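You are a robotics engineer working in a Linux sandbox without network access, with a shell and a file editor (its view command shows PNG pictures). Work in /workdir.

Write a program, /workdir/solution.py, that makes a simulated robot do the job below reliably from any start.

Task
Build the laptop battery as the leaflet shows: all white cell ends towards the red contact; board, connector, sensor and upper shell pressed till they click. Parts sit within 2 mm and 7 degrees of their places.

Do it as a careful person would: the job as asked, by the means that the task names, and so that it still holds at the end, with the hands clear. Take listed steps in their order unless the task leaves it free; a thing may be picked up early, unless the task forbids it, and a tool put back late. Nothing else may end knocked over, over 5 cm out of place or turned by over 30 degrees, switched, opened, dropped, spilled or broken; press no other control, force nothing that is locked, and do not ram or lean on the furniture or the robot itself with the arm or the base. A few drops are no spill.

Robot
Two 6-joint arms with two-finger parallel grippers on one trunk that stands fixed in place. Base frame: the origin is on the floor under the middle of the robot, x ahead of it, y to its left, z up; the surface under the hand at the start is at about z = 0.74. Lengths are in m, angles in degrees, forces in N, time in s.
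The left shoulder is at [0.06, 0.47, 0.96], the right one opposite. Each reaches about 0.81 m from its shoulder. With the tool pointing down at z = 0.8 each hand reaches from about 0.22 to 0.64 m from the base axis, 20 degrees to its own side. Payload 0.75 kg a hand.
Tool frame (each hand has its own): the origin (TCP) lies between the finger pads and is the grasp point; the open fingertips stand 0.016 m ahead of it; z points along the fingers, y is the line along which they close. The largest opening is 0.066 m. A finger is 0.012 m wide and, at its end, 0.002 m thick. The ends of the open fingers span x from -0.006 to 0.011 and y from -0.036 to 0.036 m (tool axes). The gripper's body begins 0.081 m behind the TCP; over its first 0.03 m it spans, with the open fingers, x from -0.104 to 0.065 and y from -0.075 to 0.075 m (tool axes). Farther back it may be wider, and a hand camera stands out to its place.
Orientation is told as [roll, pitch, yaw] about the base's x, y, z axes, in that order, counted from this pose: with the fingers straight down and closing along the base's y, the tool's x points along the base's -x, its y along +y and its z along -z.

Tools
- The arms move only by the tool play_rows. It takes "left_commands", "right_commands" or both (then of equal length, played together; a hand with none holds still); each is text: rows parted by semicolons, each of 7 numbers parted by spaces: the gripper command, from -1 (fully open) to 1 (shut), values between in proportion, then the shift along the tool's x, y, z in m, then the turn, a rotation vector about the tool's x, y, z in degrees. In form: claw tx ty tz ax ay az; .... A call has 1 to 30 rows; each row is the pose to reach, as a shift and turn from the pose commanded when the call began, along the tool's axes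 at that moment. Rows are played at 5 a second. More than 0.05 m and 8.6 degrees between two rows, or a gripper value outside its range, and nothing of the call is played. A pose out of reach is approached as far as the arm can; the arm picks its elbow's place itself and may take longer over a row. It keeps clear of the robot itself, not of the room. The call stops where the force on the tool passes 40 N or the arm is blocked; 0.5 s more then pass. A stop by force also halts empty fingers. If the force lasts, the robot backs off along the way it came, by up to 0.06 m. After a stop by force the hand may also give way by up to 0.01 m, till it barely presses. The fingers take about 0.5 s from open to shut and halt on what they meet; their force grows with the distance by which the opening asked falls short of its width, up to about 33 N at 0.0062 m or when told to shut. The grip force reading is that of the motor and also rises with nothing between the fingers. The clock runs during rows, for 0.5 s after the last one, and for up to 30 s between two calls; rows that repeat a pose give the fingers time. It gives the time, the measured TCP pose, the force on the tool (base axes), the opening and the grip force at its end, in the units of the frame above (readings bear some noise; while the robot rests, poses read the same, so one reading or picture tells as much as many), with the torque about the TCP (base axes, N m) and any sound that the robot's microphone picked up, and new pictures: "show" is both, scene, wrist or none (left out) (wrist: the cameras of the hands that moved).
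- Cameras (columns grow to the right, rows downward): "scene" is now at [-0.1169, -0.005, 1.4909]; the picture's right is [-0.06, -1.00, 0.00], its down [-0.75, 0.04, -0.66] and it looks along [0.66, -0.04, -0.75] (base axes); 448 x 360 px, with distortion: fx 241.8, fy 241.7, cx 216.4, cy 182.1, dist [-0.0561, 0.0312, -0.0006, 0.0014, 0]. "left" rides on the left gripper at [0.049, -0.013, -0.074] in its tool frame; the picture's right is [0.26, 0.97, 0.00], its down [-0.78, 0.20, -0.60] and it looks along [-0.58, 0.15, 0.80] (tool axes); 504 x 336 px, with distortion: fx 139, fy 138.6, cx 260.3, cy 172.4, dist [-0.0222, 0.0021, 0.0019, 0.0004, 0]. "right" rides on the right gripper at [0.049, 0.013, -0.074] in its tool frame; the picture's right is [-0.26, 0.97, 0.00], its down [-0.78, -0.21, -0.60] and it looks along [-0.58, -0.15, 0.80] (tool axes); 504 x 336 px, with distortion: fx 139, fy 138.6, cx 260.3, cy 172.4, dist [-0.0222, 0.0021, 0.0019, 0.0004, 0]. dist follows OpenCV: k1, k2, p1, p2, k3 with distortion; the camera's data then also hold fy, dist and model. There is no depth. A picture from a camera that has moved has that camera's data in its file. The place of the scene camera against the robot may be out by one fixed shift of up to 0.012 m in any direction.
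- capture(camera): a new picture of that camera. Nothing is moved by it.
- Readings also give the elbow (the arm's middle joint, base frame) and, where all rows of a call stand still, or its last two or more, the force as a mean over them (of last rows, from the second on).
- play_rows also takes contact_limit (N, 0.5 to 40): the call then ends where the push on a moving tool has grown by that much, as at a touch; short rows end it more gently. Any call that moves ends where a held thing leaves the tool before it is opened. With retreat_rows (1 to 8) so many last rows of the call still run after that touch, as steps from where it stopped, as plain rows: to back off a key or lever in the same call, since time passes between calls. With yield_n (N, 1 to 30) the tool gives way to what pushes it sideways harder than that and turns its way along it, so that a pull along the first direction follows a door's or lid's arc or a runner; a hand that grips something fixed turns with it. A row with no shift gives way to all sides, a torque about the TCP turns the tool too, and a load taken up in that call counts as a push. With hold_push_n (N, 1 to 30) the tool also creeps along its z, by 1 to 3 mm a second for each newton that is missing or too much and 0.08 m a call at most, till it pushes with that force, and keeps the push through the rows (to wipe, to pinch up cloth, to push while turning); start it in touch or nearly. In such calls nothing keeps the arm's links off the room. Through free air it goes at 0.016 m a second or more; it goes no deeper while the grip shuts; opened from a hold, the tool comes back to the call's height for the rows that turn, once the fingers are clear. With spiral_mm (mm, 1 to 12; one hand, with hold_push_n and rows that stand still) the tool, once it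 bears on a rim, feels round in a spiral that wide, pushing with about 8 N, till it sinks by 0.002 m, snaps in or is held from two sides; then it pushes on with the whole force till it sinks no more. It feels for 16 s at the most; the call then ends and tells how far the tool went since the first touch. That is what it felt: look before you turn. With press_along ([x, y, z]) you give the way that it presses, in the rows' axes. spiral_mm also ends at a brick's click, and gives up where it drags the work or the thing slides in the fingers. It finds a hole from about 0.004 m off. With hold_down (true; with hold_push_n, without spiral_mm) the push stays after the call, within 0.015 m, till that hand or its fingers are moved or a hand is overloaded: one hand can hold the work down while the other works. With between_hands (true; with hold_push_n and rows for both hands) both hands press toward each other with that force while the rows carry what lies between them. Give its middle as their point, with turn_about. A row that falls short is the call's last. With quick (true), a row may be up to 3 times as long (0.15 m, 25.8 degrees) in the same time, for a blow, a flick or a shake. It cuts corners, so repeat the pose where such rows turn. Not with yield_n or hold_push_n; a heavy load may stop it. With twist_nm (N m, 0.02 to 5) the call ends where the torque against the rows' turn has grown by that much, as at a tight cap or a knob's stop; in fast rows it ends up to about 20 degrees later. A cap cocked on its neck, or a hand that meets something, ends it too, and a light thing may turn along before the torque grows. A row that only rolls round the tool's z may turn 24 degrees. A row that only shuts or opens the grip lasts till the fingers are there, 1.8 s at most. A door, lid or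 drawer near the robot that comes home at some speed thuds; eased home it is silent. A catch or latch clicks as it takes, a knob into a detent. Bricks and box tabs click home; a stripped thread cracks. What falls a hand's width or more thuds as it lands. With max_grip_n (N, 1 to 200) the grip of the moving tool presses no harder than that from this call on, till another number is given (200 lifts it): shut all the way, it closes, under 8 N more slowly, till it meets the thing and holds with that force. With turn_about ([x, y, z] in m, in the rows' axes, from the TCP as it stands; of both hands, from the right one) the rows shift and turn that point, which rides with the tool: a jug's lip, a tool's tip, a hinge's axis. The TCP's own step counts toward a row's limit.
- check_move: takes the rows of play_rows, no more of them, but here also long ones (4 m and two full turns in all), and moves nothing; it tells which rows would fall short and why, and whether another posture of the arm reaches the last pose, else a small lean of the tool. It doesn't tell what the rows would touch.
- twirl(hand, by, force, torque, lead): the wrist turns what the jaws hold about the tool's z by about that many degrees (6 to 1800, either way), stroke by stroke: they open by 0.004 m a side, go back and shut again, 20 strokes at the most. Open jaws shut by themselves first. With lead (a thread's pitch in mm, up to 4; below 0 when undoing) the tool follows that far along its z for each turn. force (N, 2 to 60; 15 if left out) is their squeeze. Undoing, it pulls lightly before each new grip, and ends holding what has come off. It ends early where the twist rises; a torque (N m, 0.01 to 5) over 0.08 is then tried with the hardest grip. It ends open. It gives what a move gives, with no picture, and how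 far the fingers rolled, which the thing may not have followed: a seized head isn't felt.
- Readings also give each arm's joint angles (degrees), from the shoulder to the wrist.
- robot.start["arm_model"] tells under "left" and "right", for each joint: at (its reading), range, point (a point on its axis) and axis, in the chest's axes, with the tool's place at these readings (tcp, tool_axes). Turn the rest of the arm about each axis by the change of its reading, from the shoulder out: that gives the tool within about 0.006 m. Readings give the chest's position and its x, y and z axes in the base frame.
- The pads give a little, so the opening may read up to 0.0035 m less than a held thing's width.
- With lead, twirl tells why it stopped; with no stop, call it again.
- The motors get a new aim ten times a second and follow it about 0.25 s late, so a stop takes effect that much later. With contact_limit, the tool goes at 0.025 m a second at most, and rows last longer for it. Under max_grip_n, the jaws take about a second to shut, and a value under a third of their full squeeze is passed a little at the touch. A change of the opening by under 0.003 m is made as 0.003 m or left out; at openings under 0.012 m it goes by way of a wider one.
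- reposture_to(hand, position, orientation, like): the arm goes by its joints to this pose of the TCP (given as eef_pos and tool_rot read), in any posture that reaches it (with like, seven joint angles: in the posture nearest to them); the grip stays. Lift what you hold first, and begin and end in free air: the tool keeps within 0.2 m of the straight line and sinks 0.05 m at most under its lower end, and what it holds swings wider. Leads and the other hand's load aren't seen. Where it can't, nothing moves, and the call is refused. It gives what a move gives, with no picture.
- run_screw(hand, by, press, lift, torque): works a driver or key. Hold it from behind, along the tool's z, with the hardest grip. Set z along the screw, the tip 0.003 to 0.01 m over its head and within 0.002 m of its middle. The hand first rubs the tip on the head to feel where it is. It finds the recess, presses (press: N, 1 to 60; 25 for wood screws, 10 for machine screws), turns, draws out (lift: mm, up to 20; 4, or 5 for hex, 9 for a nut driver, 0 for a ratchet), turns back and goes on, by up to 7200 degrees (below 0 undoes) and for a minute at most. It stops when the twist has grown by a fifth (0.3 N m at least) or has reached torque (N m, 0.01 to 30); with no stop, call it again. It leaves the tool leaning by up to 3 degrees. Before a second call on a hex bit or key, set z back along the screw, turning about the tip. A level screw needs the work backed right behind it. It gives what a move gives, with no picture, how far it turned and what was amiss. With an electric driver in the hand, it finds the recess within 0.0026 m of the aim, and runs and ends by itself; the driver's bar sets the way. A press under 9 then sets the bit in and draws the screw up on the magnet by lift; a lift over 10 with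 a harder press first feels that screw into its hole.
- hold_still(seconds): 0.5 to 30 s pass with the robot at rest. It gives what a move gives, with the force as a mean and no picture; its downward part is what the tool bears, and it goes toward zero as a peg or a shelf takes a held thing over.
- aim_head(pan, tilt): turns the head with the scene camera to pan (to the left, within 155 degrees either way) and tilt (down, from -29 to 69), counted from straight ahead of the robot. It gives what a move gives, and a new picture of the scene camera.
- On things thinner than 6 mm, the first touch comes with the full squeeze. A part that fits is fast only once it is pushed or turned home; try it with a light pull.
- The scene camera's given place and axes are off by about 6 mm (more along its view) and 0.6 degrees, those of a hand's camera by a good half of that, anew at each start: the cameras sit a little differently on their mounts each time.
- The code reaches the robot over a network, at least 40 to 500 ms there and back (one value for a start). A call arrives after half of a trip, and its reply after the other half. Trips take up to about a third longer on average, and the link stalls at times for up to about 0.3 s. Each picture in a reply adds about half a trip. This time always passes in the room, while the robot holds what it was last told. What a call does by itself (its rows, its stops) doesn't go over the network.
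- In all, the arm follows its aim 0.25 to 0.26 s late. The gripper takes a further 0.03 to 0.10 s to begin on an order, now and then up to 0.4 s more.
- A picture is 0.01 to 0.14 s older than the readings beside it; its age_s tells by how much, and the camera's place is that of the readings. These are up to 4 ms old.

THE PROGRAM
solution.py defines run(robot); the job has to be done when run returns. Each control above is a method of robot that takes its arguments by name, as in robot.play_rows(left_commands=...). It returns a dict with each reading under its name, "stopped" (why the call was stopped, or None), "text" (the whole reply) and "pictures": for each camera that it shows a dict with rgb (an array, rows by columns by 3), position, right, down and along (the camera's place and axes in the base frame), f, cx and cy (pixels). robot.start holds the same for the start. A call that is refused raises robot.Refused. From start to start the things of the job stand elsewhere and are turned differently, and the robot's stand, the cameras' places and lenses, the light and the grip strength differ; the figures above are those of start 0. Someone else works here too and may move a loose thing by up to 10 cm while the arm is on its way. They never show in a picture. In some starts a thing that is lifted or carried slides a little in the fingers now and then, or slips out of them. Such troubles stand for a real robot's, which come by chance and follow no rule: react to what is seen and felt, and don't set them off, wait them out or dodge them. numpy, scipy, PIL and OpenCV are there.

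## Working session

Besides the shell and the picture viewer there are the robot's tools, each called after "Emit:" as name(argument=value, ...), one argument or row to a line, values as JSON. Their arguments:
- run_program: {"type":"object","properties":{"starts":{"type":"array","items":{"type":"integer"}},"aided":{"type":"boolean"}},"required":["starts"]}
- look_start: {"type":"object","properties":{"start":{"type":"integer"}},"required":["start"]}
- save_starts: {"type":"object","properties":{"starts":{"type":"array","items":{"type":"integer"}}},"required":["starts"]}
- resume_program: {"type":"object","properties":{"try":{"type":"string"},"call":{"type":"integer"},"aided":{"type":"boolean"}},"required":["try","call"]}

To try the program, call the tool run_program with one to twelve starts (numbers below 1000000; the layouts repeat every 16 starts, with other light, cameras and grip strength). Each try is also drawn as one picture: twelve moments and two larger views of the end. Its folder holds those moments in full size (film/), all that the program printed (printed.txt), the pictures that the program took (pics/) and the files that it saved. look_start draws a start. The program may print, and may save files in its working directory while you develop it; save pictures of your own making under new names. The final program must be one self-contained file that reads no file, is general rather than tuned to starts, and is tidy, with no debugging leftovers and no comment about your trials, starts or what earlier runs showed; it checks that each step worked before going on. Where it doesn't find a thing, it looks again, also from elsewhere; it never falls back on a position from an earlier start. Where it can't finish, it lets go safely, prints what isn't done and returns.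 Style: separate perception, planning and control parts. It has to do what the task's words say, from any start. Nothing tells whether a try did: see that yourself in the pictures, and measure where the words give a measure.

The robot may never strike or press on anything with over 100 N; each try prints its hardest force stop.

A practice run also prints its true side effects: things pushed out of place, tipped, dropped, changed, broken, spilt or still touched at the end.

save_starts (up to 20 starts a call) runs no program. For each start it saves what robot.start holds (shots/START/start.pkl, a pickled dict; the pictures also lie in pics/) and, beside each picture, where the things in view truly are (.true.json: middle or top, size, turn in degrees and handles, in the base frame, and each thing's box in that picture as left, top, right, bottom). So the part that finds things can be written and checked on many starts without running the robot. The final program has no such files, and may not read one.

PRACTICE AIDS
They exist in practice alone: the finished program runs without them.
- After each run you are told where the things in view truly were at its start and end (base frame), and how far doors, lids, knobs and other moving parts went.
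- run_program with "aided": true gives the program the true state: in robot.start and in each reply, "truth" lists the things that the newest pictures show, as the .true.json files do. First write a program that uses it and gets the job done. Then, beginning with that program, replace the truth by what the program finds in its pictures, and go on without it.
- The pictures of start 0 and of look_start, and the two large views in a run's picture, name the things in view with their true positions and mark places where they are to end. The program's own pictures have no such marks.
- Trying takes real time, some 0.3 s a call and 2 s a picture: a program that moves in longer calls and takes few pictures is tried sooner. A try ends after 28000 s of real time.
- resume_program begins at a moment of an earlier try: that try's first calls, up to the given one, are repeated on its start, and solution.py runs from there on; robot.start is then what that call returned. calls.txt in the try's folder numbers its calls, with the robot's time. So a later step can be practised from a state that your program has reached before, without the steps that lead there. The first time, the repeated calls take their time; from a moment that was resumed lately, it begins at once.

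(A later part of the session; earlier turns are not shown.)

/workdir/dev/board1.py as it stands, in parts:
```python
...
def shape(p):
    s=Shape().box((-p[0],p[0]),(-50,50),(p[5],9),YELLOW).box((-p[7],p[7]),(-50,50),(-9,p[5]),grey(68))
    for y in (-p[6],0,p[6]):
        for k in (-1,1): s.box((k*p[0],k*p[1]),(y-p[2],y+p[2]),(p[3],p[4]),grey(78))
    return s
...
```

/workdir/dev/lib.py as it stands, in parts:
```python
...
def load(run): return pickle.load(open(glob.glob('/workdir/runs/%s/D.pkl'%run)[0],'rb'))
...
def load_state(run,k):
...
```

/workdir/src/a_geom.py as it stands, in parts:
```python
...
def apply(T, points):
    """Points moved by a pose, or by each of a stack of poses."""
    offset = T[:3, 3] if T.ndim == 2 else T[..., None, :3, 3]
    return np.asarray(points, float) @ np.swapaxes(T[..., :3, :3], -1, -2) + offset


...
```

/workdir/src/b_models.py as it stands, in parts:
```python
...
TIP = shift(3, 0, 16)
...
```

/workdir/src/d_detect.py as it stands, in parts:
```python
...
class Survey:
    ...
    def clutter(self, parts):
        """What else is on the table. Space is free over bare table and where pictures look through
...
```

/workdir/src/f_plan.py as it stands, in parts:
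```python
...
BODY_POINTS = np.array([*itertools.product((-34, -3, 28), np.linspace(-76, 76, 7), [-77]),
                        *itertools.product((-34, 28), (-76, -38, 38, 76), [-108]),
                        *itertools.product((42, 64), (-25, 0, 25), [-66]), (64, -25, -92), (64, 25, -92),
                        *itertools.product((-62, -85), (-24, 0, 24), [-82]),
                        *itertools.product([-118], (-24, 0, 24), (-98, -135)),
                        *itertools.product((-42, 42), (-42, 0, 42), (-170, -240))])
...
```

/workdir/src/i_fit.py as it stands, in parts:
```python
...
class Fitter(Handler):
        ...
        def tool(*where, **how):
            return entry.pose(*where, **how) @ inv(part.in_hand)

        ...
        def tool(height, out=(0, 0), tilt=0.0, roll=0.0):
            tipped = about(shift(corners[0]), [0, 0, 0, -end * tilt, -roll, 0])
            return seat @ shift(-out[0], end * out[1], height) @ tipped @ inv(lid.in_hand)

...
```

```bash
cd /workdir && sed -n '/^class Clutter/,$p' src/d_detect.py; cat src/d_find.py
```

```text
class Clutter:
    """Maps of how high other things may stand on the table, of how much of it is bare, and of the rests.
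    Posts, which stand alone and are easily tipped, are told from the others."""

    STEP = 6.0
    XS, YS = np.arange(200, 800, STEP), np.arange(-600, 600, STEP)

    def __init__(self, heights, bare, rests):
        _, labels, stats, _ = cv2.connectedComponentsWithStats(np.uint8(heights > 0), connectivity=4)
        alone = stats[labels, cv2.CC_STAT_AREA] < 80
        self.posts, self.others = self.sloped(heights * alone), self.sloped(heights * ~alone)
        self.room = cv2.distanceTransform(np.uint8(bare & ~rests), cv2.DIST_L2, 3) * self.STEP
        self.ground = TABLE_Z + REST_HEIGHT * cv2.blur(np.float32(rests), (3, 3))

    def sloped(self, heights):
        heights = cv2.dilate(heights, np.ones((3, 3)))
        for _ in range(12):
            heights = np.maximum(heights, cv2.dilate(heights, np.ones((3, 3))) - 2 * self.STEP)
        return heights

    def at(self, image, points):
        cells = np.rint((points[..., :2] - (self.XS[0], self.YS[0])) / self.STEP).astype(int)
        return image[cells[..., 0].clip(0, len(self.XS) - 1), cells[..., 1].clip(0, len(self.YS) - 1)]

    def depth(self, points):
        """How deep each set of points reaches into what may stand there; posts count most."""
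        posts, others = (np.where(heights > 0, TABLE_Z + heights - points[..., 2], 0).max(-1).clip(0)
                         for heights in (self.at(self.posts, points), self.at(self.others, points)))
        return posts + 0.3 * others

    def cost(self, tips, body):
        """For a stack of hands: what it costs to have the fingertips in a rest and the body in other things."""
        sunk = (self.at(self.ground, tips) - tips[..., 2].clip(TABLE_Z)).max(-1).clip(0)
        return 0.35 * sunk ** 2 + 0.3 * self.depth(body)
# ======================================================================================
# Perception: what is known of the things on the table
# ======================================================================================

class Part:
    """One part: loose, held by an arm, or seated in the lower shell."""

    def __init__(self, kind, T):
        self.kind, self.lying = kind, T
        self.holder = self.in_hand = self.width = None
        self.place, self.confirmed, self.shaky = None, False, False
        self.tries = self.regrasps = self.presses = 0
        self.doubt()

    def doubt(self):
        """Leave it open which way round it is."""
        self.twins, self.evidence = self.kind.twins, np.zeros(len(self.kind.twins))

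    @property
    def undecided(self):
        return len(self.twins) > 1 and np.ptp(self.evidence) < 6

    @property
    def pose(self):
        return self.holder.tool @ self.in_hand if self.holder else self.lying

    @property
    def grip(self):
        """How far along it from its middle it is held."""
        return (inv(self.in_hand) @ TIP)[1, 3]

    def levelled(self):
        """Its pose if it lies flat."""
        T = self.lying
        if self.kind is CELL:
            turned = swing(T[:3, 1], unit(T[:3, 1] * (1, 1, 0)))
        else:
            up = T[:3, np.abs(T[2, :3]).argmax()]
            turned = swing(up * np.sign(up[2]), Z)
        return about(shift(T[:3, 3]), to_vector(turned)) @ T

    def at_rest(self):
        """Its pose, no deeper in the table than a hand may be out; contacts and the upper shell never lie askew."""
        kind, T = self.kind, self.levelled() if self.kind in (*CONTACTS, LID) else self.lying
        low = T[2, 3] - (kind.half[0] if kind is CELL else kind.half[np.abs(T[2, :3]).argmax()])
        return shift(max(TABLE_Z - 1.3 - low, 0) * Z) @ T

    def toppled(self):
        """How it would lie after falling to either side, if it stands on a narrow side."""
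        T, half = self.at_rest(), self.kind.half
        if self.kind in (CELL, LID) or abs(T[2, 0]) > 0.5:
            return []
        height, across = self.kind.height(T), unit(T[:3, 0] * (1, 1, 0))
        foot = shift(T[:3, 3] - height * Z)
        return [about(foot @ shift(k * half[0] * across), np.r_[0, 0, 0, 90 * k * np.cross(Z, across)]) @ T for k in (-1, 1)]

    def reframe(self, spin):
        """Give the part other axes, as one of its symmetries allows."""
        self.lying = self.lying @ spin
        if self.holder:
            self.in_hand = self.in_hand @ spin

    def grasped(self, arm, width):
        """The shutting fingers bring the part in line with themselves."""
        T = inv(arm.tool) @ self.lying
        axes = T[:3, :3]
        if self.kind is CELL:
            across = unit(Y - axes[:, 1] * axes[1, 1])
        else:
            across = axes[:, np.abs(axes[1]).argmax()]
        T = about(shift(T[:3, 3]), to_vector(swing(across * np.sign(across[1]), Y))) @ T
        T[1, 3] = 0
        self.holder, self.in_hand, self.width, self.confirmed = arm, T, width, True
        self.tries = self.presses = 0

    def released(self):
        self.lying, self.holder, self.shaky = self.pose, None, True

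    @property
    def dropped(self):
        return self.holder.gap < (SHUT if self.kind is BOARD else 0.45 * self.width)


class Sighting(collections.namedtuple("Sighting", "kind pose share agreement twins evidence")):
    """A fitted pose, how well tones and edges bear it out, and which other ways round the part may be."""

    @property
    def seen(self):
        if self.kind is LID:
            return self.agreement > 0.3
        if self.kind is BRIDGE:
            return self.share + 6 * self.agreement > 1.9
        return self.share > 0.15 or self.share > -0.3 and self.agreement > 0.15

    @property
    def score(self):
        return self.share + 2 * self.agreement


def calibrate_camera(arm, views):
    """Find how the camera truly sits on the hand, from the fingers in its pictures."""
    def sight(view):
        return view, lambda x: fingers(view.pose @ inv(arm.mount @ from_vector(x)), view.gap), ()

    fit = Fit([sight(view) for view in views], [3, 3, 9, 0.35, 0.35, 0.35]).search().search((1.6, 0.8), 300).refine()
    trace_fit("mount " + arm.side, fit)  #dev
    arm.mount = arm.mount @ from_vector(fit.x)


class Bench:
    """The lower shell in its nest, which all positions are told against, the parts and the rest."""

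    def __init__(self):
        self.shell, self.play, self.clutter = None, np.zeros(3), None
        self.parts, self.decoys, self.last_seen = [], [], {}

    def seat(self, place):
        return self.shell @ place

    def seat_part(self, part, place):
        part.place, part.lying = place, self.seat(place)

    def nest(self, play):
        return self.shell @ from_vector([play[0], play[1], 0, 0, 0, play[2]])

    @property
    def fixture(self):
        return [(SHELL, self.shell), (NEST, self.nest(self.play))]

    def in_shell(self, part):
        return (np.abs(apply(inv(self.shell), part.pose[:3, 3])[:2]) < (36, 125)).all()

    def flat_pose(self, part):
        """How a part lies if it lies flat on the table or a rest; None where the ground is uneven."""
        T, cloud, clutter = part.levelled(), part.kind.cloud, self.clutter
        if self.in_shell(part) or clearance(apply(T, cloud), self.fixture) < 0:
            return None
        on_table = clutter.at(clutter.ground, apply(T, cloud)).max() < TABLE_Z + 2.5
        on_rest = clutter.at(clutter.ground, apply(T, 0.4 * cloud)).min() > TABLE_Z + 5
        T[2, 3] = TABLE_Z + REST_HEIGHT * on_rest + part.kind.height(T)
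        return T if on_table or on_rest else None

    def solids(self, but=None):
        """What stands in the way of a hand; the shell is told in full for a part that lies in it."""
        fine = but and not but.holder and self.in_shell(but)
        shell = self.fixture if fine else [(SHELL_SOLID, self.shell)]
        return shell + [(TRUNK, UPRIGHT)] + [(part.kind.solid, part.lying) for part in self.parts
                                             if part is not but and not part.holder]

    def around(self, view, but=None):
        """The bodies that may hide something in a hand's picture, or lie behind it."""
        return view.hand + [(part.kind.shape, part.pose) for part in self.parts if part is not but]

    def liking(self, kind, laid_out, points, on_rest):
        """How likely a part is at some points: near the shell, near where it was, and contacts on their rest."""
        def beyond(spot, radius):
            return (np.linalg.norm((points - spot)[..., :2], axis=-1) - radius).clip(0) / 200

        lost = [beyond(spot, 120).clip(max=0.3) for spot in self.last_seen.get(kind, [])]
        return 0.4 * on_rest * (laid_out and kind in CONTACTS) - beyond(self.shell[:3, 3], 370) - (np.min(lost, 0) if lost else 0)

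    def take_stock(self, views, kinds, laid_out):
        """Find the parts that are missing in the list, as they are laid out or as they may have fallen.
        Things that have been mistaken for one count less."""
        listed = [(part.kind.shape, part.pose) for part in self.parts]
        if laid_out:
            survey = Survey(views, listed + [(SHELL_SOLID, self.shell)])
        else:
            survey = Survey(views, [], listed + self.fixture) if LID in kinds else Survey(views, listed, self.fixture)
        for kind in kinds:
            missing, liking = len(kind.places) - len(self.of_kind(kind)), functools.partial(self.liking, kind, laid_out)
            found = [(score - 0.2 * sum(k is kind and distance(T, D)[0] < 15 for k, D in self.decoys), T)
                     for mark in kind.marks[:1 if laid_out else 2] if missing
                     for score, T in survey.find(kind, mark, missing + 5, liking)]
            found.sort(key=lambda one: -one[0])
            note("found", kind.name, [(round(s, 2), *T[:3, 3].round()) for s, T in found[:missing + 4]])  #dev
            for score, T in found:
                taken = [one for one in self.parts if one.kind is kind or one.confirmed and {kind, one.kind} < {*CONTACTS}]
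                if (score > 0.1 and len(self.of_kind(kind)) < len(kind.places)
                        and all(distance(T, one.pose)[0] > 14 for one in taken)):
                    self.parts.append(Part(kind, T))
                    self.parts[-1].confirmed, self.parts[-1].shaky = score > 0.75, not laid_out
        self.clutter = self.clutter or survey.clutter(self.solids())

    def unseen(self, parts, views):
        """Those of some seated parts whose colour does not show in their places."""
        def shown(part):
            half = part.kind.half
            top = apply(part.lying, level(np.linspace(-3, 3, 7), np.linspace(-0.6, 0.6, 9) * half[1], half[2] - 1))
            return survey.plan(part.kind.marks[0].colour, top).mean(1).max()

        survey = Survey(views, [])
        note("inspect", [(part.kind.name[:7], round(shown(part), 2)) for part in parts])  #dev
        return [part for part in parts if shown(part) < 0.1]

    def of_kind(self, kind):
        return [part for part in self.parts if part.kind is kind]

    def calibrate(self, arm, views):
        """Calibrate an arm afresh by its pictures of the shell, the plainest first; give the share that do not fit."""
        arm.calibration, missed = Calibration(arm.chain), views
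        for wide, least in (True, 0.33), (True, 0.3), (True, 0.25), (False, 0.2):
            missed = [view for view in missed if not self.register(view, wide, least)]
        return len(missed) / len(views)

    def fit_shell(self, view, wide=False):
        """Fit the shell and its nest to a hand's picture; the first six numbers tell how far out the arm is."""
        tool, doubt = view.arm.place(view).tool, view.arm.calibration.doubt()

        def place(x):
            back = about(tool, -doubt @ x[:6])
            return [(SHELL, back @ self.shell), (NEST, back @ self.nest(self.play + x[6:]))]

        fit = Fit([(view, place, self.around(view))], [1] * 6 + [0.3, 0.3, 0.1], reach=330.0 if wide else 240.0)
        if wide:
            fit.search((6.0, 3.0, 1.6), 4000)
        fit.search((1.6, 0.8), 300).refine()
        trace_fit("shell " + view.arm.side, fit)  #dev
        return fit

    def shell_lifted(self, view):
        return np.linalg.norm(self.fit_shell(view).x[:6]) > 3.3

    def register(self, view, wide=False, least=0.2):
        """Correct an arm's calibration by the shell in one of its pictures, and tell whether that fits well enough."""
        arm, fit = view.arm, self.fit_shell(view, wide)
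        if fit.agreement < least or fit.length < 300:
            return False
        doubt = arm.calibration.doubt()
        found = np.linalg.solve(doubt, to_vector(inv(from_vector(-doubt @ fit.x[:6]))))
        floor = np.linalg.inv(doubt) * 0.05
        covariance = np.linalg.inv(np.eye(6) + np.linalg.inv(4 * fit.covariance[:6, :6] + floor @ floor.T))
        arm.calibration.learn(found, covariance)
        self.play = (self.play + fit.x[6:]).clip(-1.5, 1.5)
        arm.place(view)
        return True

    def follow(self, part, views, spread, bodies, tag):
        """Fit bodies(x, twin), of which the first is the part, and weigh which way round it is."""
        def fitted(twin, x=None):
            sights = [(view, lambda x: bodies(x, twin), self.around(view, part) + self.fixture)
                      for view in views]
            fit = Fit(sights, spread, x)
            (fit.search(swarm=600) if x is None else fit).refine()
            body, *beside = bodies(fit.x, twin)
            evidence, share = likeness(views[-1], body, beside + sights[-1][2], 0.7) or (0.0, 0.0)
            if part.kind is CONNECTOR:
                evidence = pins_seen(views[-1], body[1], beside + sights[-1][2])
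            elif part.kind is LID:
                evidence = window_seen(views[-1], body[1], beside + sights[-1][2])
            elif part.kind is CELL:
                evidence = 600 * fit.agreement + 120 * share
            return fit, body[1], evidence, share

        fits = [fitted(UPRIGHT)]
        fits += [fitted(twin, None if part.kind is CELL else fits[0][0].x) for twin in part.twins[1:]]
        evidence = part.evidence + [evidence for _, _, evidence, _ in fits]
        order = np.argsort(-evidence, kind="stable")
        order = order[evidence[order] > evidence.max() - 150]
        fit, T, _, share = fits[order[0]]
        trace_fit("%s %s" % (tag, part.kind.name), fit, "share %.2f" % share, evidence - evidence.max())  #dev
        found = Sighting(part.kind, T, share, fit.agreement, inv(part.twins[order[0]]) @ part.twins[order], evidence[order])
        trace_case(self, part, views, spread, bodies, tag, T, found.seen)  #dev
        return found

    def locate(self, part, views, spread):
        """Fit a part that lies free to pictures of it, and tell whether it is there. Most likely it lies flat.
        It may have fallen over, and a long one may have been pushed along its length."""
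        kind, outside, rough = part.kind, not self.in_shell(part), spread[0] > 5
        if kind is MINUS and outside:
            views = [without_rests(view) for view in views]
        if kind is LID or kind in CONTACTS and outside:
            spread = np.minimum(spread, (20, 20, 2.5, 1, 1 if outside else 4, 20))

        def fitted(start, spread):
            return self.follow(part, views, spread, lambda x, twin: [
                (kind.shape, about(shift(start[:3, 3]), x) @ start @ twin)], "lying")

        start, flat = part.at_rest(), self.flat_pose(part)
        found = fitted(start, spread)
        if flat is not None:
            start, spread = flat, np.minimum(spread, (20, 20, 1.2, 1, 1, 20))
            level = fitted(start, spread)
            found = level if level.score > found.score - 0.2 else found
        if found.score < 1.7 and kind.half[1] > 30 and rough and (kind is LID or outside):
            step, count = min(0.4 * kind.half[1], 25), 3 if kind is LID else 2
            pushed = max((fitted(start @ shift(0, k * step, 0), spread) for k in range(-count, count + 1) if k),
                         key=lambda sighting: sighting.score)
            found = pushed if pushed.score > found.score + 0.2 and pushed.agreement > found.agreement else found
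        for start in part.toppled() if outside and (part.shaky or rough) else ():
            fallen = fitted(start, (6, 6, 3, 1, 1, 10))
            if fallen.share > 0.3 and fallen.agreement > found.agreement and fallen.score > found.score + 0.1:
                found = fallen
        seen = found.seen and (part.confirmed or found.score > min(1.5 * part.kind.plain, 0.6))
        if seen:
            part.lying, part.twins, part.evidence, part.shaky = found.pose, found.twins, found.evidence, False
            part.lying = part.lying if self.in_shell(part) else part.at_rest()
            part.confirmed |= found.score > 1
        return seen

    def locate_held(self, part, view, spread):
        """Fit the way in which a part sits in the fingers; the spread is told at their tips."""
        def bodies(x, twin):
            return [(part.kind.shape, view.tool @ about(TIP, x) @ part.in_hand @ twin)]

        found = self.follow(part, [view], spread, bodies, "held")
        part.in_hand, part.twins, part.evidence = inv(view.tool) @ found.pose, found.twins, found.evidence

    def locate_offered(self, part, views, spread):
        """Where the taking arm, by its own calibration, sees a part that the other hand holds;
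        the spread is told along the taker's axes. A thin part seen edge-on fits in several places side by side."""
        start, axes = part.lying, views[-1].tool[:3, :3]

        def fitted(aside):
            def bodies(x, twin):
                T = shift(aside * axes[:, 1]) @ about(pose(axes, start[:3, 3]), x[:6]) @ start
                held = inv(about(TIP, x[6:]) @ part.in_hand)
                return [(part.kind.shape, T @ twin)] + fingers(T @ held, part.holder.gap + 1)

            return self.follow(part, views, np.r_[spread, 0.7, 0.3, 0.7, 2, 2, 1], bodies, "offered")

        found = max(map(fitted, (0, -3, 3) if part.kind is BOARD else (0,)), key=lambda sighting: sighting.score)
        part.lying, part.twins, part.evidence = found.pose, found.twins, found.evidence
        part.in_hand = part.in_hand @ min(part.kind.twins, key=lambda twin: distance(start @ twin, part.lying)[1])

    def lose(self, part):
        """Strike a part from the list: it is not where or what it was thought to be."""
        if part.holder or part.confirmed:
            self.last_seen.setdefault(part.kind, []).insert(0, part.pose[:3, 3])
        self.decoys += [] if part.holder else [(part.kind, part.lying)]
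        self.parts.remove(part)
        part.holder = None

    def offset(self, part, place):
        """How far the ends of a part are from where they belong: aside, along and up."""
        seat = self.seat(place)
        ends = np.outer((-1, 1), part.kind.half[1] * Y)
        offsets = [apply(inv(seat) @ part.pose @ spin, ends) - ends for spin in part.kind.alike[:2]]
        return min(offsets, key=np.linalg.norm)
```

```bash
cd /workdir && cat dev/trace.py dev/build dev/stops2.py; dev/py dev/stops2.py '02[1-6]'
```

```text
import pickle, time, os
np.set_printoptions(suppress=True,linewidth=220,precision=2)
TR=dict(calls=[],fits=[],t0=time.time(),ims=[],n=0,verbose=True)
def trace_call(arm,free):
    TR['calls'].append((arm.side,arm.chain.inverse(arm.command),arm.q.copy(),arm.way.copy(),free,arm.reply['t'],np.r_[arm.reply[arm.side+'_wrist_force'],arm.reply[arm.side+'_wrist_torque']],arm.gap,arm.opening))
    TR['t']=arm.reply['t']
    txt=[l for l in arm.reply['text'].split('\n') if any(k in l for k in('sound','click','thud','crack','heard'))]
    if txt: note('SOUND',txt)
    if arm.reply['stopped']: note('STOPPED',str(arm.reply['stopped'])[:160].replace('\n',' '))
    if 'out of reach' in arm.reply['text']: note('SHORT',[l[:170] for l in arm.reply['text'].split('\n') if 'out of reach' in l])
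    if truth_of(arm.reply): TR['truth']=truth_of(arm.reply)
def fmt(a):
    if hasattr(a,'_fields'): return ' '.join('%s %.1f'%x for x in zip(a._fields,a))
    if isinstance(a,np.ndarray): return '['+' '.join('%.1f'%x for x in a.ravel())+']'
    if isinstance(a,list) and a and isinstance(a[0],tuple): return ' '.join('('+','.join(str(x) if not isinstance(x,(float,np.floating)) else '%g'%round(float(x),2) for x in t)+')' for t in a)
    return str(a)
def note(*a):
    with open('log.txt','a') as f: print('[%d %.0f]'%(TR['robot']._n,TR.get('t',0)),*map(fmt,a),file=f)
def trace_start(job):
    TR['robot']=job.rig.robot; TR['job']=job
    if 'dev_start' in globals(): dev_start(job)
def state_of(job):
    B=job.bench
    return dict(n=TR['robot']._n,shell=B.shell,play=B.play,clutter=B.clutter.__dict__,
        parts=[dict(p.__dict__,kind=KINDS.index(p.kind),holder=None,place=None if p.place is None else [q is p.place for q in p.kind.places].index(True)) for p in B.parts],
        arms=[dict(cal=(a.calibration.x,a.calibration.P,a.calibration.q),lag=(a.lag.x,a.lag.P),mount=a.mount,gain=a.gain,way=a.way,opening=a.opening,command=a.command) for a in job.rig.arms])
def trace_step(job,kind,place):
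    k=[p is place for _,p in job.steps].index(True); note('=== STEP',k,kind.name,'cpu %.0f'%time.process_time())
    os.makedirs('st',exist_ok=True); pickle.dump(state_of(job),open('st/%d.pkl'%k,'wb'))
def picture_of(view,bodies,others=(),label='',size=330,focus=None):
    o=Outline(view,bodies,others,400)
    px=o.locate(o.edges(bodies))[0] if len(o.edge) else np.array([[0,0],[view.width,view.height]])
    lo,hi=px.min(0)-10,px.max(0)+10
    if focus is not None: lo,hi=focus[:2],focus[2:]
    c,h=(np.add(lo,hi))/2,max(np.subtract(hi,lo).max()/2,35); z=size/(2*h)
    M=np.array([[-z,0,size/2+z*c[0]],[0,-z,size/2+z*c[1]]])
    im=cv2.warpAffine(view.rgb.clip(0,255).astype(np.uint8)[:,:,::-1],M,(size,size),flags=cv2.INTER_CUBIC)
    im=((im/255.)**.7*255).astype(np.uint8)
    for u,v in px@M[:,:2].T+M[:,2]:
        if 0<=u<size-1 and 0<=v<size-1: im[int(v+.5),int(u+.5)]=(255,0,255)
    cv2.putText(im,label,(3,13),0,.42,(0,255,255),1)
    return im
def keep_image(im):
    os.makedirs('fit',exist_ok=True); cv2.imwrite('fit/%03d.jpg'%TR['n'],im,[cv2.IMWRITE_JPEG_QUALITY,92]); TR['n']+=1
def trace_fit(tag,fit,*more):
    if not TR['verbose']: return
    view,place,others=fit.sights[-1]
    note(' fit',TR['n'],tag,'agr %.2f len %d'%(fit.agreement,fit.length),fit.x[:6],*more)
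    keep_image(picture_of(view,place(fit.x),others,'%d %s %.2f'%(TR['n'],tag,fit.agreement)))
def trace_end():
    pickle.dump(TR['calls'],open('calls.pkl','wb')); note('real %.0f cpu %.0f'%(time.time()-TR['t0'],time.process_time()))
def truth_of(o):
    t=o.get('truth',[]); return t['things'] if isinstance(t,dict) else t
def truth_pose(t):
    T=shift(np.array(t['centre'])*1000); n=t['name']
    if 'contact' in n: return T@turn(Z,t['yaw'])
    if n in('control board','connector','heat sensor'): return T@turn(Z,t['yaw']+270)@turn(Y,t['tilt'])
    return T@turn(Z,t['yaw']+90)@turn(X,0)
LIMIT,STEP_LIMIT=3200,600
class Enough(BaseException): pass
def trace_view(view): view.n=TR['robot']._n; view.truth=truth_of(view.arm.reply); view.side=view.arm.side; view.gain=view.arm.gain
def trace_move(job):
    if TR.get('t',0)>LIMIT or TR.get('t',0)-TR['t_step']>STEP_LIMIT: note('OUT OF TIME'); trace_end(); raise Enough
_step=trace_step
def trace_step(job,kind,place): TR['t_step']=TR.get('t',0); _step(job,kind,place)
_run=run
def run(robot):
    try: _run(robot)
    except Enough: print('out of time')
TR['cases']=[]
def true_frame(B):
    y=min((-90,-40,10,60,110,160),key=lambda y:abs(y-B.shell[1,3])); x=min((448,498),key=lambda x:abs(x-B.shell[0,3]))
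    return B.shell@shift(-x,-y,-740)
def trace_case(B,part,views,spread,bodies,tag,T,seen):
    start=bodies(np.zeros(len(spread)),UPRIGHT)[0][1]; v=views[-1]; F=true_frame(B); true=None
    ts=[t for t in v.truth if t['name']==part.kind.name]
    if ts:
        t=min(ts,key=lambda t:np.linalg.norm(apply(F,np.array(t['centre'])*1000)-start[:3,3])); c=apply(F,np.array(t['centre'])*1000)
        true=dict(t,at=c); d=T[:3,3]-c
        note('   truth',tag,'err',d,'tool',d@v.tool[:3,:3],'start off %.1f'%np.linalg.norm(start[:3,3]-c),'tilt',t['tilt'],'' if seen else 'UNSEEN')
    TR['cases'].append(dict(fit=TR['n']-1,tag=tag,kind=KINDS.index(part.kind),start=start,T=T,seen=seen,spread=np.array(spread),true=true,F=F,shell=B.shell,twins=part.twins,
        in_hand=part.in_hand,holder_gap=part.holder.gap if part.holder else None,others=[(KINDS.index(p.kind),p.pose) for p in B.parts if p is not part],
        views=[dict(n=w.n,side=w.side,pose=w.pose,tool=w.tool,gap=w.gap,gain=w.gain,q=w.q) for w in views]))
_end=trace_end
def trace_end(): pickle.dump(TR['cases'],open('cases.pkl','wb')); _end()
#!/bin/bash
cd /workdir; cat src/a_*.py src/[b-z]_*.py dev/trace.py "$@" > solution.py; python3 -m py_compile solution.py
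from lib import *
import re
for d in sorted(glob.glob('/workdir/runs/%s*'%sys.argv[1])):
    if not os.path.exists(d+'/calls.pkl'): continue
    C=pickle.load(open(d+'/calls.pkl','rb')); ts=[c[5] for c in C]; step=0; prev=''
    for l in open(d+'/log.txt'):
        m=re.search(r'=== STEP (\d+)',l)
        if m: step=int(m.group(1))
        if 'STOPPED' in l:
            n,t=map(int,re.match(r'\[(\d+) (\d+)',l).groups()); k=np.argmin(abs(np.array(ts)-t)); c=C[k]
            B,arms,pl=load_state(os.path.basename(d),step); a=arms[c[0]!='left']; T=a.calibration.tool(c[2])
            pts=apply(T,hand_cloud(30))
            why=re.sub(r'.*hand\): ','',l); f=re.search(r'at (\d+) N',why)
            print(d[14:].replace('_start',' '),'s%d'%step,t,c[0][0],(T@TIP)[:3,3].round(),'elbow %.0f'%c[2][2],'depth %.0f %.0f'%(B.clutter.depth(pts),B.clutter.depth(pts-20*Z)),(f.group(1)+'N') if f else why[:30],re.search(r'row \d+',l).group(0) if 'row' in l else '','|',prev[:40])
        elif 'fit' not in l and 'truth' not in l: prev=l.split('] ',1)[1].strip()
021 114 s4 586 r [393. -37. 854.] elbow 102 depth 0 0 the held thing left the tool;  row 7 | TROUBLE the fingers have not got the con
021 121 s4 468 l [505.  45. 759.] elbow 41 depth 0 0 40N row 2 | press 22 reads 30 [-1.6 1.4 -2.0]
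021 122 s4 589 l [375.  21. 843.] elbow 103 depth 0 0 the held thing left the tool;  row 1 | at the grasp left [-0.4 -1.4 -0.1]
021 123 s9 900 r [393.   6. 772.] elbow 40 depth 0 0 the held thing left the tool;  row 6 | gap 16.7 of 18.0
022 117 s11 942 l [646. 158. 779.] elbow 38 depth 1 7 the held thing left the tool;  row 3 | gap 14.2 of 18.0
022 130 s4 356 r [ 544. -427.  789.] elbow 81 depth 0 4 40N row 3 | plan control board 5.9 (right,False) (le
022 138 s12 1188 r [449. -40. 769.] elbow 52 depth 0 0 the held thing left the tool;  row 6 | gap 16.8 of 18.0
023 120 s12 984 l [615. 218. 766.] elbow 55 depth 48 69 the held thing left the tool;  row 6 | gap 16.8 of 18.0
023 120 s12 1037 l [618. 223. 768.] elbow 58 depth 57 83 the held thing left the tool;  row 6 | gap 16.8 of 18.0
023 124 s12 1106 l [652. 165. 770.] elbow 44 depth 15 21 the held thing left the tool;  row 5 | gap 16.8 of 18.0
023 126 s10 1087 l [296. 159. 809.] elbow 109 depth 0 0 the held thing left the tool;  row 4 | plan battery cell 0.4 (left,False) [281.
023 127 s7 1230 l [463. 199. 809.] elbow 84 depth 0 0 the held thing left the tool;  row 10 | plan battery cell 0.6 (left,False) [458.
023 127 s10 1383 l [601. 315. 767.] elbow 40 depth 27 48 the held thing left the tool;  row 3 | gap 15.2 of 18.0
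023 127 s10 1429 l [321.  94. 806.] elbow 95 depth 0 0 the held thing left the tool;  row 5 | plan battery cell 0.8 (left,False) [314.
023 129 s9 1022 l [329. 256. 781.] elbow 120 depth 0 0 the held thing left the tool;  row 3 | gap 15.6 of 18.0
023 155 s5 655 r [509.  -6. 762.] elbow 36 depth 0 0 40N row 2 | press 20 reads 27 [-2.6 -0.6 -0.8]
023 155 s12 1189 l [740. 355. 777.] elbow 43 depth 22 42 40N row 6 | plan battery cell 25.8 (left,False) (rig
023 155 s12 1202 l [704. 357. 746.] elbow 53 depth 67 93 40N row 3 | plan battery cell 26.2 (left,False) (rig
024 145 s5 836 r [468.  -6. 752.] elbow 37 depth 0 0 40N row 2 | press 24 reads 26 [-0.1 -0.8 -1.6]
025 148 s4 482 r [ 558. -146.  780.] elbow 33 depth 17 23 40N row 5 | plan control board 9.8 (right,False) (le
026 153 s9 1017 r [393. -40. 768.] elbow 60 depth 0 0 the held thing left the tool;  row 5 | gap 16.8 of 18.0
026 154 s4 505 r [348. -59. 810.] elbow 69 depth 3 28 the held thing left the tool;  row 6 | plan control board 3.1 (right,False) (le
026 154 s4 575 r [337.  -4. 811.] elbow 65 depth 5 11 the held thing left the tool;  row 6 | plan control board 3.0 (right,False) (le
026 154 s5 959 l [533.   9. 762.] elbow 30 depth 0 0 40N row 2 | press 10 reads 18 [-0.8 0.3 -4.4]
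026 158 s9 940 l [354. 256. 766.] elbow 114 depth 0 0 the held thing left the tool;  row 5 | gap 16.6 of 18.0
026 158 s10 1034 l [276. 347. 769.] elbow 139 depth 0 0 the held thing left the tool;  row 6 | gap 16.6 of 18.0
026 158 s10 1102 l [368. 245. 809.] elbow 106 depth 0 0 the held thing left the tool;  row 5 | plan battery cell 2.4 (left,False) [363.
026 163 s4 505 r [ 595. -184.  794.] elbow 56 depth 0 0 41N row 3 | plan control board 5.8 (right,False) (le
026 163 s4 708 r [ 587. -182.  794.] elbow 60 depth 0 0 40N row 3 | plan control board 11.1 (right,False) (l
026 178 s4 326 r [ 546. -463.  778.] elbow 81 depth 63 89 48N row 4 | plan control board 6.8 (right,False) (le
026 178 s4 334 r [ 534. -466.  805.] elbow 77 depth 8 24 57N row 16 | plan control board 6.6 (right,False) (le
026 178 s4 344 r [ 551. -479.  794.] elbow 82 depth 42 68 47N row 3 | plan control board 8.5 (right,False) (le
026 178 s4 358 r [ 544. -429.  789.] elbow 80 depth 0 19 40N row 4 | plan control board 11.6 (right,False) (l
```

```bash
cd /workdir && ls runs/026_start178 | head -30; sed -n '/STEP 4/,/STEP 5/p' runs/026_start178/log.txt | grep -v "fit .* shell\|truth\|pins\|window" | cut -c1-200 | head -70; cat runs/026_start178/printed.txt | tail -5
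```

```text
calls.pkl
calls.txt
cases.pkl
film
film.png
fit
log.txt
pics
printed.txt
solution.py
st
[131 317] === STEP 4 control board cpu 70
[131 317] plan control board 6.8 (right,False) (left,True) [520.8 -423.5 743.1]
[132 322]  fit 78 lying control board agr 0.41 len 1041 [4.3 -4.0 0.2 2.6 0.4 0.4] share 0.87 [0.0 -1375.4]
[132 322]  fit 79 lying control board agr 0.41 len 1044 [4.2 -3.9 0.1 1.1 0.3 0.5] share 0.87 [0.0 -1293.6]
[132 322]  fit 80 lying control board agr 0.30 len 860 [0.5 3.5 0.9 0.4 0.5 0.7] share 0.70 [0.0 -770.8]
[132 322]  fit 81 lying control board agr 0.41 len 1044 [-5.7 13.4 0.1 1.1 0.3 0.5] share 0.87 [0.0 -1296.4]
[132 322]  fit 82 lying control board agr 0.40 len 787 [-1.8 6.1 1.3 -0.3 -0.5 0.7] share 0.76 [0.0 -664.6]
[132 322]  fit 83 lying control board agr 0.40 len 787 [8.2 -11.2 1.2 -0.3 -0.5 0.7] share 0.76 [0.0 -666.6]
[133 326] STOPPED stopped in row 4 (right hand): the force on the tool passed its limit at 48 N (the readings are from after the stop); the commanded pose is now the measured one
[133 326] TROUBLE the right arm was stopped
[136 330] plan control board 6.6 (right,False) (left,True) [525.0 -427.4 743.2]
[137 334] STOPPED stopped in row 16 (right hand): the force on the tool passed its limit at 57 N (the readings are from after the stop); the commanded pose is now the measured on
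[137 334] TROUBLE the right arm was stopped
[140 338] plan control board 8.5 (right,False) (left,True) (right,True) [525.0 -427.4 743.2]
[141 342]  fit 84 lying control board agr 0.25 len 487 [0.4 -1.1 -2.0 -0.4 -3.0 -0.1] share 0.43 [0.0]
[141 342]  fit 85 lying control board agr 0.23 len 489 [0.5 -1.5 -1.1 -0.5 -0.8 -0.1] share 0.45 [0.0]
[141 342]  fit 86 lying control board agr 0.13 len 591 [-3.7 5.2 -0.5 0.2 -0.7 -0.3] share -0.82 [0.0]
[141 342]  fit 87 lying control board agr 0.23 len 489 [-9.6 15.5 -0.8 -0.6 -0.9 -0.1] share 0.45 [0.0]
[141 342]  fit 88 lying control board agr 0.14 len 422 [-5.4 7.5 -0.3 -0.2 -0.7 0.5] share 0.04 [0.0]
[141 342]  fit 89 lying control board agr 0.14 len 419 [4.5 -9.0 -0.9 -0.1 -0.6 0.4] share 0.03 [0.0]
[142 344] STOPPED stopped in row 3 (right hand): the force on the tool passed its limit at 47 N (the readings are from after the stop); the commanded pose is now the measured one
[142 344] TROUBLE the right arm was stopped
[145 348] plan control board 11.6 (right,False) (left,True) [525.5 -429.0 742.0]
[147 356]  fit 90 lying control board agr 0.37 len 781 [-0.8 1.4 0.8 1.8 2.6 -0.1] share 0.85 [0.0]
[147 356]  fit 91 lying control board agr 0.35 len 793 [-0.9 1.4 -0.3 0.8 0.8 0.0] share 0.86 [0.0]
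[147 356]  fit 92 lying control board agr 0.24 len 695 [-5.1 8.8 0.2 0.2 0.5 0.0] share 0.59 [0.0]
[147 356]  fit 93 lying control board agr 0.35 len 793 [-11.0 18.6 -0.3 0.8 0.8 0.0] share 0.86 [0.0]
[147 356]  fit 94 lying control board agr 0.35 len 793 [9.3 -15.8 -0.3 0.7 0.7 0.0] share 0.86 [0.0]
[147 356]  fit 95 lying control board agr 0.23 len 959 [3.3 -5.6 0.4 -0.2 0.2 0.2] share 0.26 [0.0]
[148 358] STOPPED stopped in row 4 (right hand): the force on the tool passed its limit at 40 N (the readings are from after the stop); the commanded pose is now the measured one
[148 358] TROUBLE the right arm was stopped
[151 363] plan control board 12.7 (right,False) (left,True) [524.6 -427.6 742.8]
[151 363] pull right [479.2 -392.5 756.1] [0.0 -0.6 -0.8] [75.9 44.6 -0.0]
[153 375]  fit 96 lying control board agr 0.34 len 938 [1.0 1.7 2.0 -1.9 4.0 0.2] share 0.84 [0.0]
[153 375]  fit 97 lying control board agr 0.34 len 938 [1.1 1.5 1.1 0.2 1.6 0.2] share 0.85 [0.0]
[153 375]  fit 98 lying control board agr 0.29 len 726 [-3.1 9.0 1.1 0.4 1.2 0.3] share 0.72 [0.0]
[153 375]  fit 99 lying control board agr 0.34 len 938 [-9.0 18.6 1.0 0.1 1.6 0.3] share 0.85 [0.0]
[153 375]  fit 100 lying control board agr 0.34 len 938 [11.2 -15.7 1.2 0.2 1.6 0.2] share 0.85 [0.0]
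[153 375]  fit 101 lying control board agr 0.22 len 835 [5.0 -5.7 1.2 -0.4 1.4 0.4] share 0.59 [0.0]
[156 384] pulled [1.0 1.3 3.9]
[160 389]  fit 102 lying control board agr 0.38 len 748 [10.9 -4.3 0.2 0.6 3.0 24.8] share 0.85 [0.0]
[160 389]  fit 103 lying control board agr 0.33 len 747 [10.8 -4.6 0.7 0.8 0.6 24.8] share 0.85 [0.0]
[160 389]  fit 104 lying control board agr 0.22 len 677 [27.7 -0.4 0.4 0.8 0.3 24.8] share 0.61 [0.0]
[160 389]  fit 105 lying control board agr 0.22 len 677 [19.0 -18.1 0.6 0.8 0.2 24.8] share 0.61 [0.0]
[160 389]  fit 106 lying control board agr 0.20 len 804 [2.6 9.4 1.0 0.6 1.1 25.0] share 0.41 [0.0]
[160 389]  fit 107 lying control board agr 0.20 len 801 [-6.1 -8.4 1.1 0.6 1.1 25.0] share 0.41 [0.0]
[160 389] plan control board 8.6 (right,False) (left,True) (right,True) [568.8 -412.6 743.8]
[161 394]  fit 108 lying control board agr 0.32 len 918 [-1.7 -2.1 -1.6 -0.6 0.5 -0.2] share 0.68 [0.0]
[161 394]  fit 109 lying control board agr 0.31 len 920 [-1.7 -2.1 -0.9 -0.0 0.8 -0.2] share 0.68 [0.0]
[161 394]  fit 110 lying control board agr 0.29 len 712 [-1.7 5.9 -0.2 0.1 0.5 -0.1] share 0.45 [0.0]
[161 394]  fit 111 lying control board agr 0.31 len 921 [-1.3 17.9 -0.9 0.0 0.8 -0.2] share 0.68 [0.0]
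[161 394]  fit 112 lying control board agr 0.23 len 715 [-1.5 9.6 0.6 0.3 0.4 -0.2] share 0.51 [0.0]
[161 394]  fit 113 lying control board agr 0.23 len 711 [-1.9 -10.3 0.4 0.2 0.4 -0.2] share 0.51 [0.0]
[162 397]  fit 114 lying control board agr 0.31 len 1973 [0.1 -0.0 -0.1 -0.1 -0.2 0.0] share 0.61 [0.0]
[162 397]  fit 115 lying control board agr 0.31 len 1975 [0.1 -0.0 -1.0 -0.1 0.5 0.0] share 0.61 [0.0]
[165 401] at the grasp right [-0.2 -0.2 -0.3]
[166 403] gap 17.5 of 18.0
[167 405]  fit 116 held control board agr 0.31 len 1165 [-0.5 -0.2 -1.0 2.2 0.6 1.2] share 0.66 [0.0]
[167 405] plan control board 5.7 (right,False) (left,True) (right,True) [566.3 -414.7 765.4]
[169 412]  fit 117 held control board agr 0.38 len 1168 [-0.1 -0.0 0.4 0.2 0.5 -0.1] share 0.85 [0.0]
[172 420]  fit 118 offered control board agr 0.28 len 574 [-1.8 -1.2 -0.1 0.1 -1.1 -0.2] share 0.53 [0.0]
[172 420]  fit 119 offered control board agr 0.28 len 572 [-1.8 1.8 -0.1 0.2 -1.1 -0.2] share 0.53 [0.0]
[172 420]  fit 120 offered control board agr 0.29 len 593 [-1.9 -4.0 0.1 0.1 -1.2 -0.1] share 0.53 [0.0]
[173 422]  fit 121 offered control board agr 0.27 len 1117 [-0.4 -0.1 -0.0 -0.1 0.1 -0.1] share 0.45 [0.0]
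[173 422]  fit 122 offered control board agr 0.26 len 1224 [-0.2 2.9 -0.1 -0.1 0.2 -0.2] share 0.46 [0.0]
[173 422]  fit 123 offered control board agr 0.28 len 1216 [-0.4 -3.0 -0.0 -0.2 0.1 -0.1] share 0.43 [0.0]
[178 429] at the grasp left [-0.5 -1.2 -0.5]
[179 431] gap 17.5 of 18.0
[183 439]  fit 124 held control board agr 0.27 len 392 [-1.2 -0.0 -0.3 0.3 -0.1 -0.7] share 0.55 [0.0]
[183 439] plan control board 3.8 (left,False) (right,True) [415.5 -40.6 843.7]
The battery is built.
```

```bash
cd /workdir && cat dev/whole.py | head -30; ls runs/026_start178/pics | head -5; ls runs/026_start178/pics | grep -E "^(13[0-9]|14[0-9])_.*png"; sed -n '131,135p' runs/026_start178/calls.txt | cut -c1-300
```

```text
# whole.py RUN fit ids... : whole pictures with the fitted part (magenta) and its start (green)
import sys
from cases import *
run=sys.argv[1]; ids=list(map(int,sys.argv[2:])); ims=[]
for c in cases(run):
    if c['fit'] in ids:
        v=view_of(c,c['views'][-1]); k=KINDS[c['kind']]; z=-1.3
        M=np.array([[z,0,655],[0,z,436]])
        im=cv2.warpAffine(v.rgb.clip(0,255).astype(np.uint8)[:,:,::-1],M,(655,436),flags=cv2.INTER_CUBIC); im=((im/255.)**.7*255).astype(np.uint8)
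        draw(im,M,v,[(k.shape,c['start'])],v.hand,(0,255,0)); draw(im,M,v,[(k.shape,c['T'])],v.hand)
        cv2.putText(im,c['name'],(3,13),0,.45,(0,255,255),1); ims.append(im)
while len(ims)%2: ims.append(ims[0]*0)
cv2.imwrite('/workdir/v/a.png',np.vstack([np.hstack(ims[i:i+2]) for i in range(0,len(ims),2)]))
000_left.json
000_left.png
000_right.json
000_right.png
000_scene.json
130_right.png
134_right.png
137_right.png
138_right.png
143_right.png
146_right.png
147_right.png
131 322.1 s play_rows
132 325.6 s play_rows
133 326.4 s reposture_to
134 327.7 s play_rows
135 329.8 s play_rows
```

View /workdir/runs/026_start178/film.png

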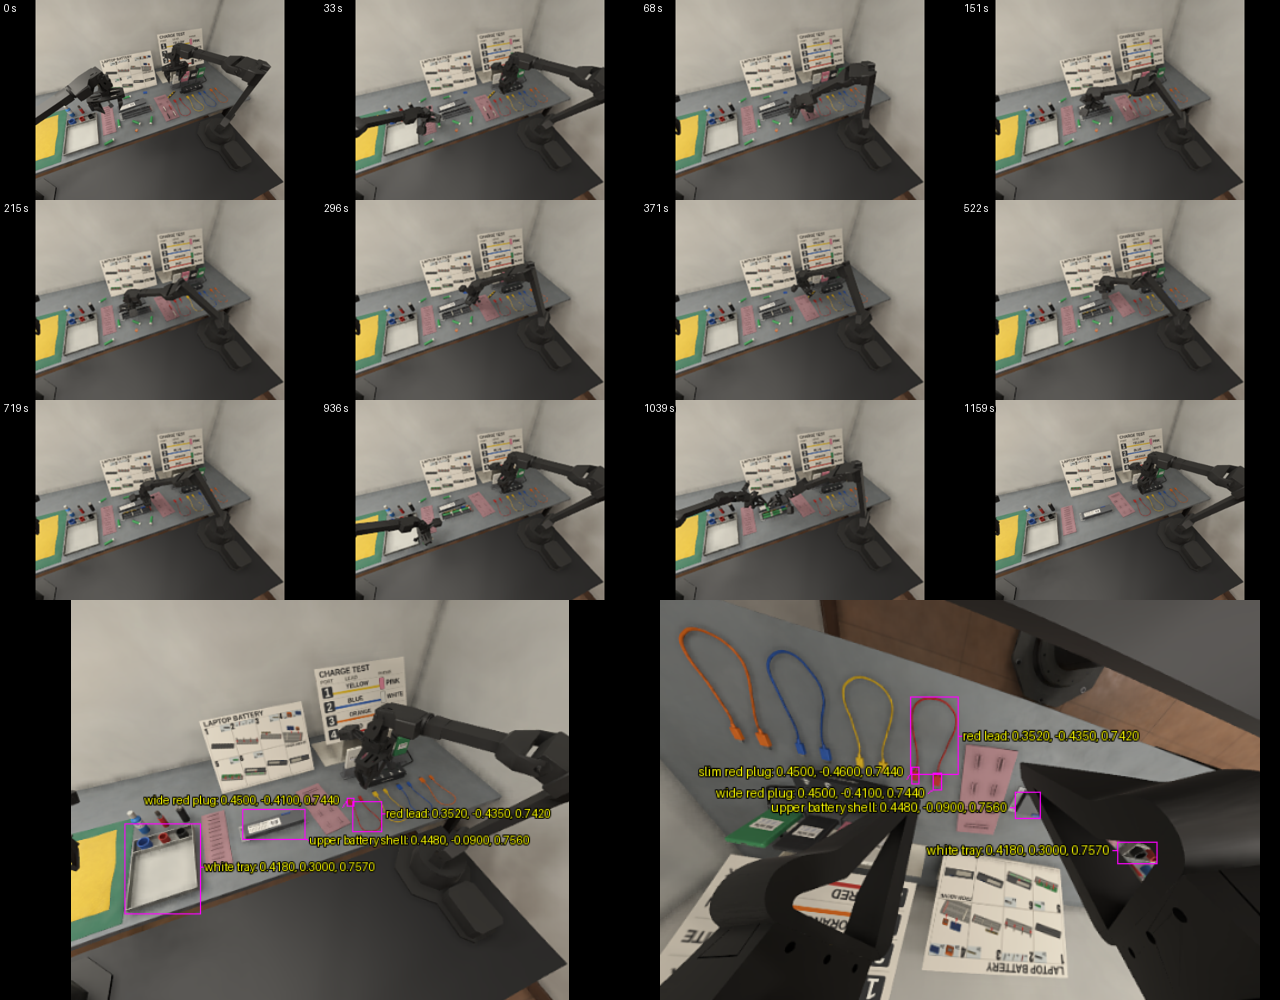

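```bash
cd /workdir && cat > dev/t_l2.py <<'E'
from lib import *
run='026_start178'
B,arms,pl=load_state(run,4)
ims=[]
for n in ('130_right','134_right','137_right'):
    im=cv2.imread('/workdir/runs/%s/pics/%s.png'%(run,n)); ims.append(cv2.resize(im[::-1,::-1],None,fx=1.3,fy=1.3))
H=np.maximum(B.clutter.posts,B.clutter.others)
m=cv2.applyColorMap(np.uint8(H.clip(0,127)*2),cv2.COLORMAP_JET)[::-1,::-1]
C=pickle.load(open('/workdir/runs/%s/calls.pkl'%run,'rb'))
m=cv2.resize(m,None,fx=6,fy=6,interpolation=cv2.INTER_NEAREST)[:,600:]
def px(p): return int(1200-(p[1]+600)-600),int(600-(p[0]-200))
for c in C:
    if int(round(c[5])) in (326,334,344,358):
        a=arms[1]; T=a.calibration.tool(c[2]); pts=apply(T,BODY_POINTS); k=np.argsort(pts[:,2])[:4]
        print(round(c[5]),'tip',(T@TIP)[:3,3].round(),'z',T[:3,2].round(2),'x',T[:3,0].round(2),'force',c[6][:3],c[6][3:],'low',pts[k].round())
        for p in pts[pts[:,2]<830]: cv2.circle(m,px(p),2,(255,255,255),-1)
m=cv2.resize(m,(ims[0].shape[0],ims[0].shape[0])); m=np.pad(m,((0,0),(0,ims[0].shape[1]-m.shape[1]),(0,0)))
cv2.imwrite('/workdir/v/a.png',np.vstack([np.hstack(ims[:2]),np.hstack([ims[2],m])]))
E
dev/py dev/t_l2.py
```

```text
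326 tip [ 546. -463.  778.] z [ 0.    0.01 -1.  ] x [-0.5   0.86  0.  ] force [-4.   0.3  6.4] [-0.17 -1.5  -0.07] low [[ 505. -442.  860.]
 [ 494. -423.  860.]
 [ 527. -430.  860.]
 [ 516. -411.  860.]]
334 tip [ 534. -466.  805.] z [-0.08  0.11 -0.99] x [-0.87 -0.49  0.02] force [-1.8  0.7  1.1] [ 0.17 -0.04 -0.28] low [[ 518. -516.  884.]
 [ 499. -527.  884.]
 [ 610. -524.  886.]
 [ 583. -539.  887.]]
344 tip [ 551. -479.  794.] z [ 0.02  0.02 -1.  ] x [ 0.43 -0.9  -0.01] force [-8.8 -0.5  5.9] [-0.17 -0.92 -0.04] low [[ 553. -547.  875.]
 [ 544. -527.  875.]
 [ 576. -536.  875.]
 [ 566. -516.  876.]]
358 tip [ 544. -429.  789.] z [-0.02  0.13 -0.99] x [-0.47  0.87  0.13] force [0.4 0.4 0.5] [-0.38 -0.64 -0.24] low [[ 496. -509.  873.]
 [ 506. -417.  874.]
 [ 566. -530.  874.]
 [ 519. -497.  874.]]
```

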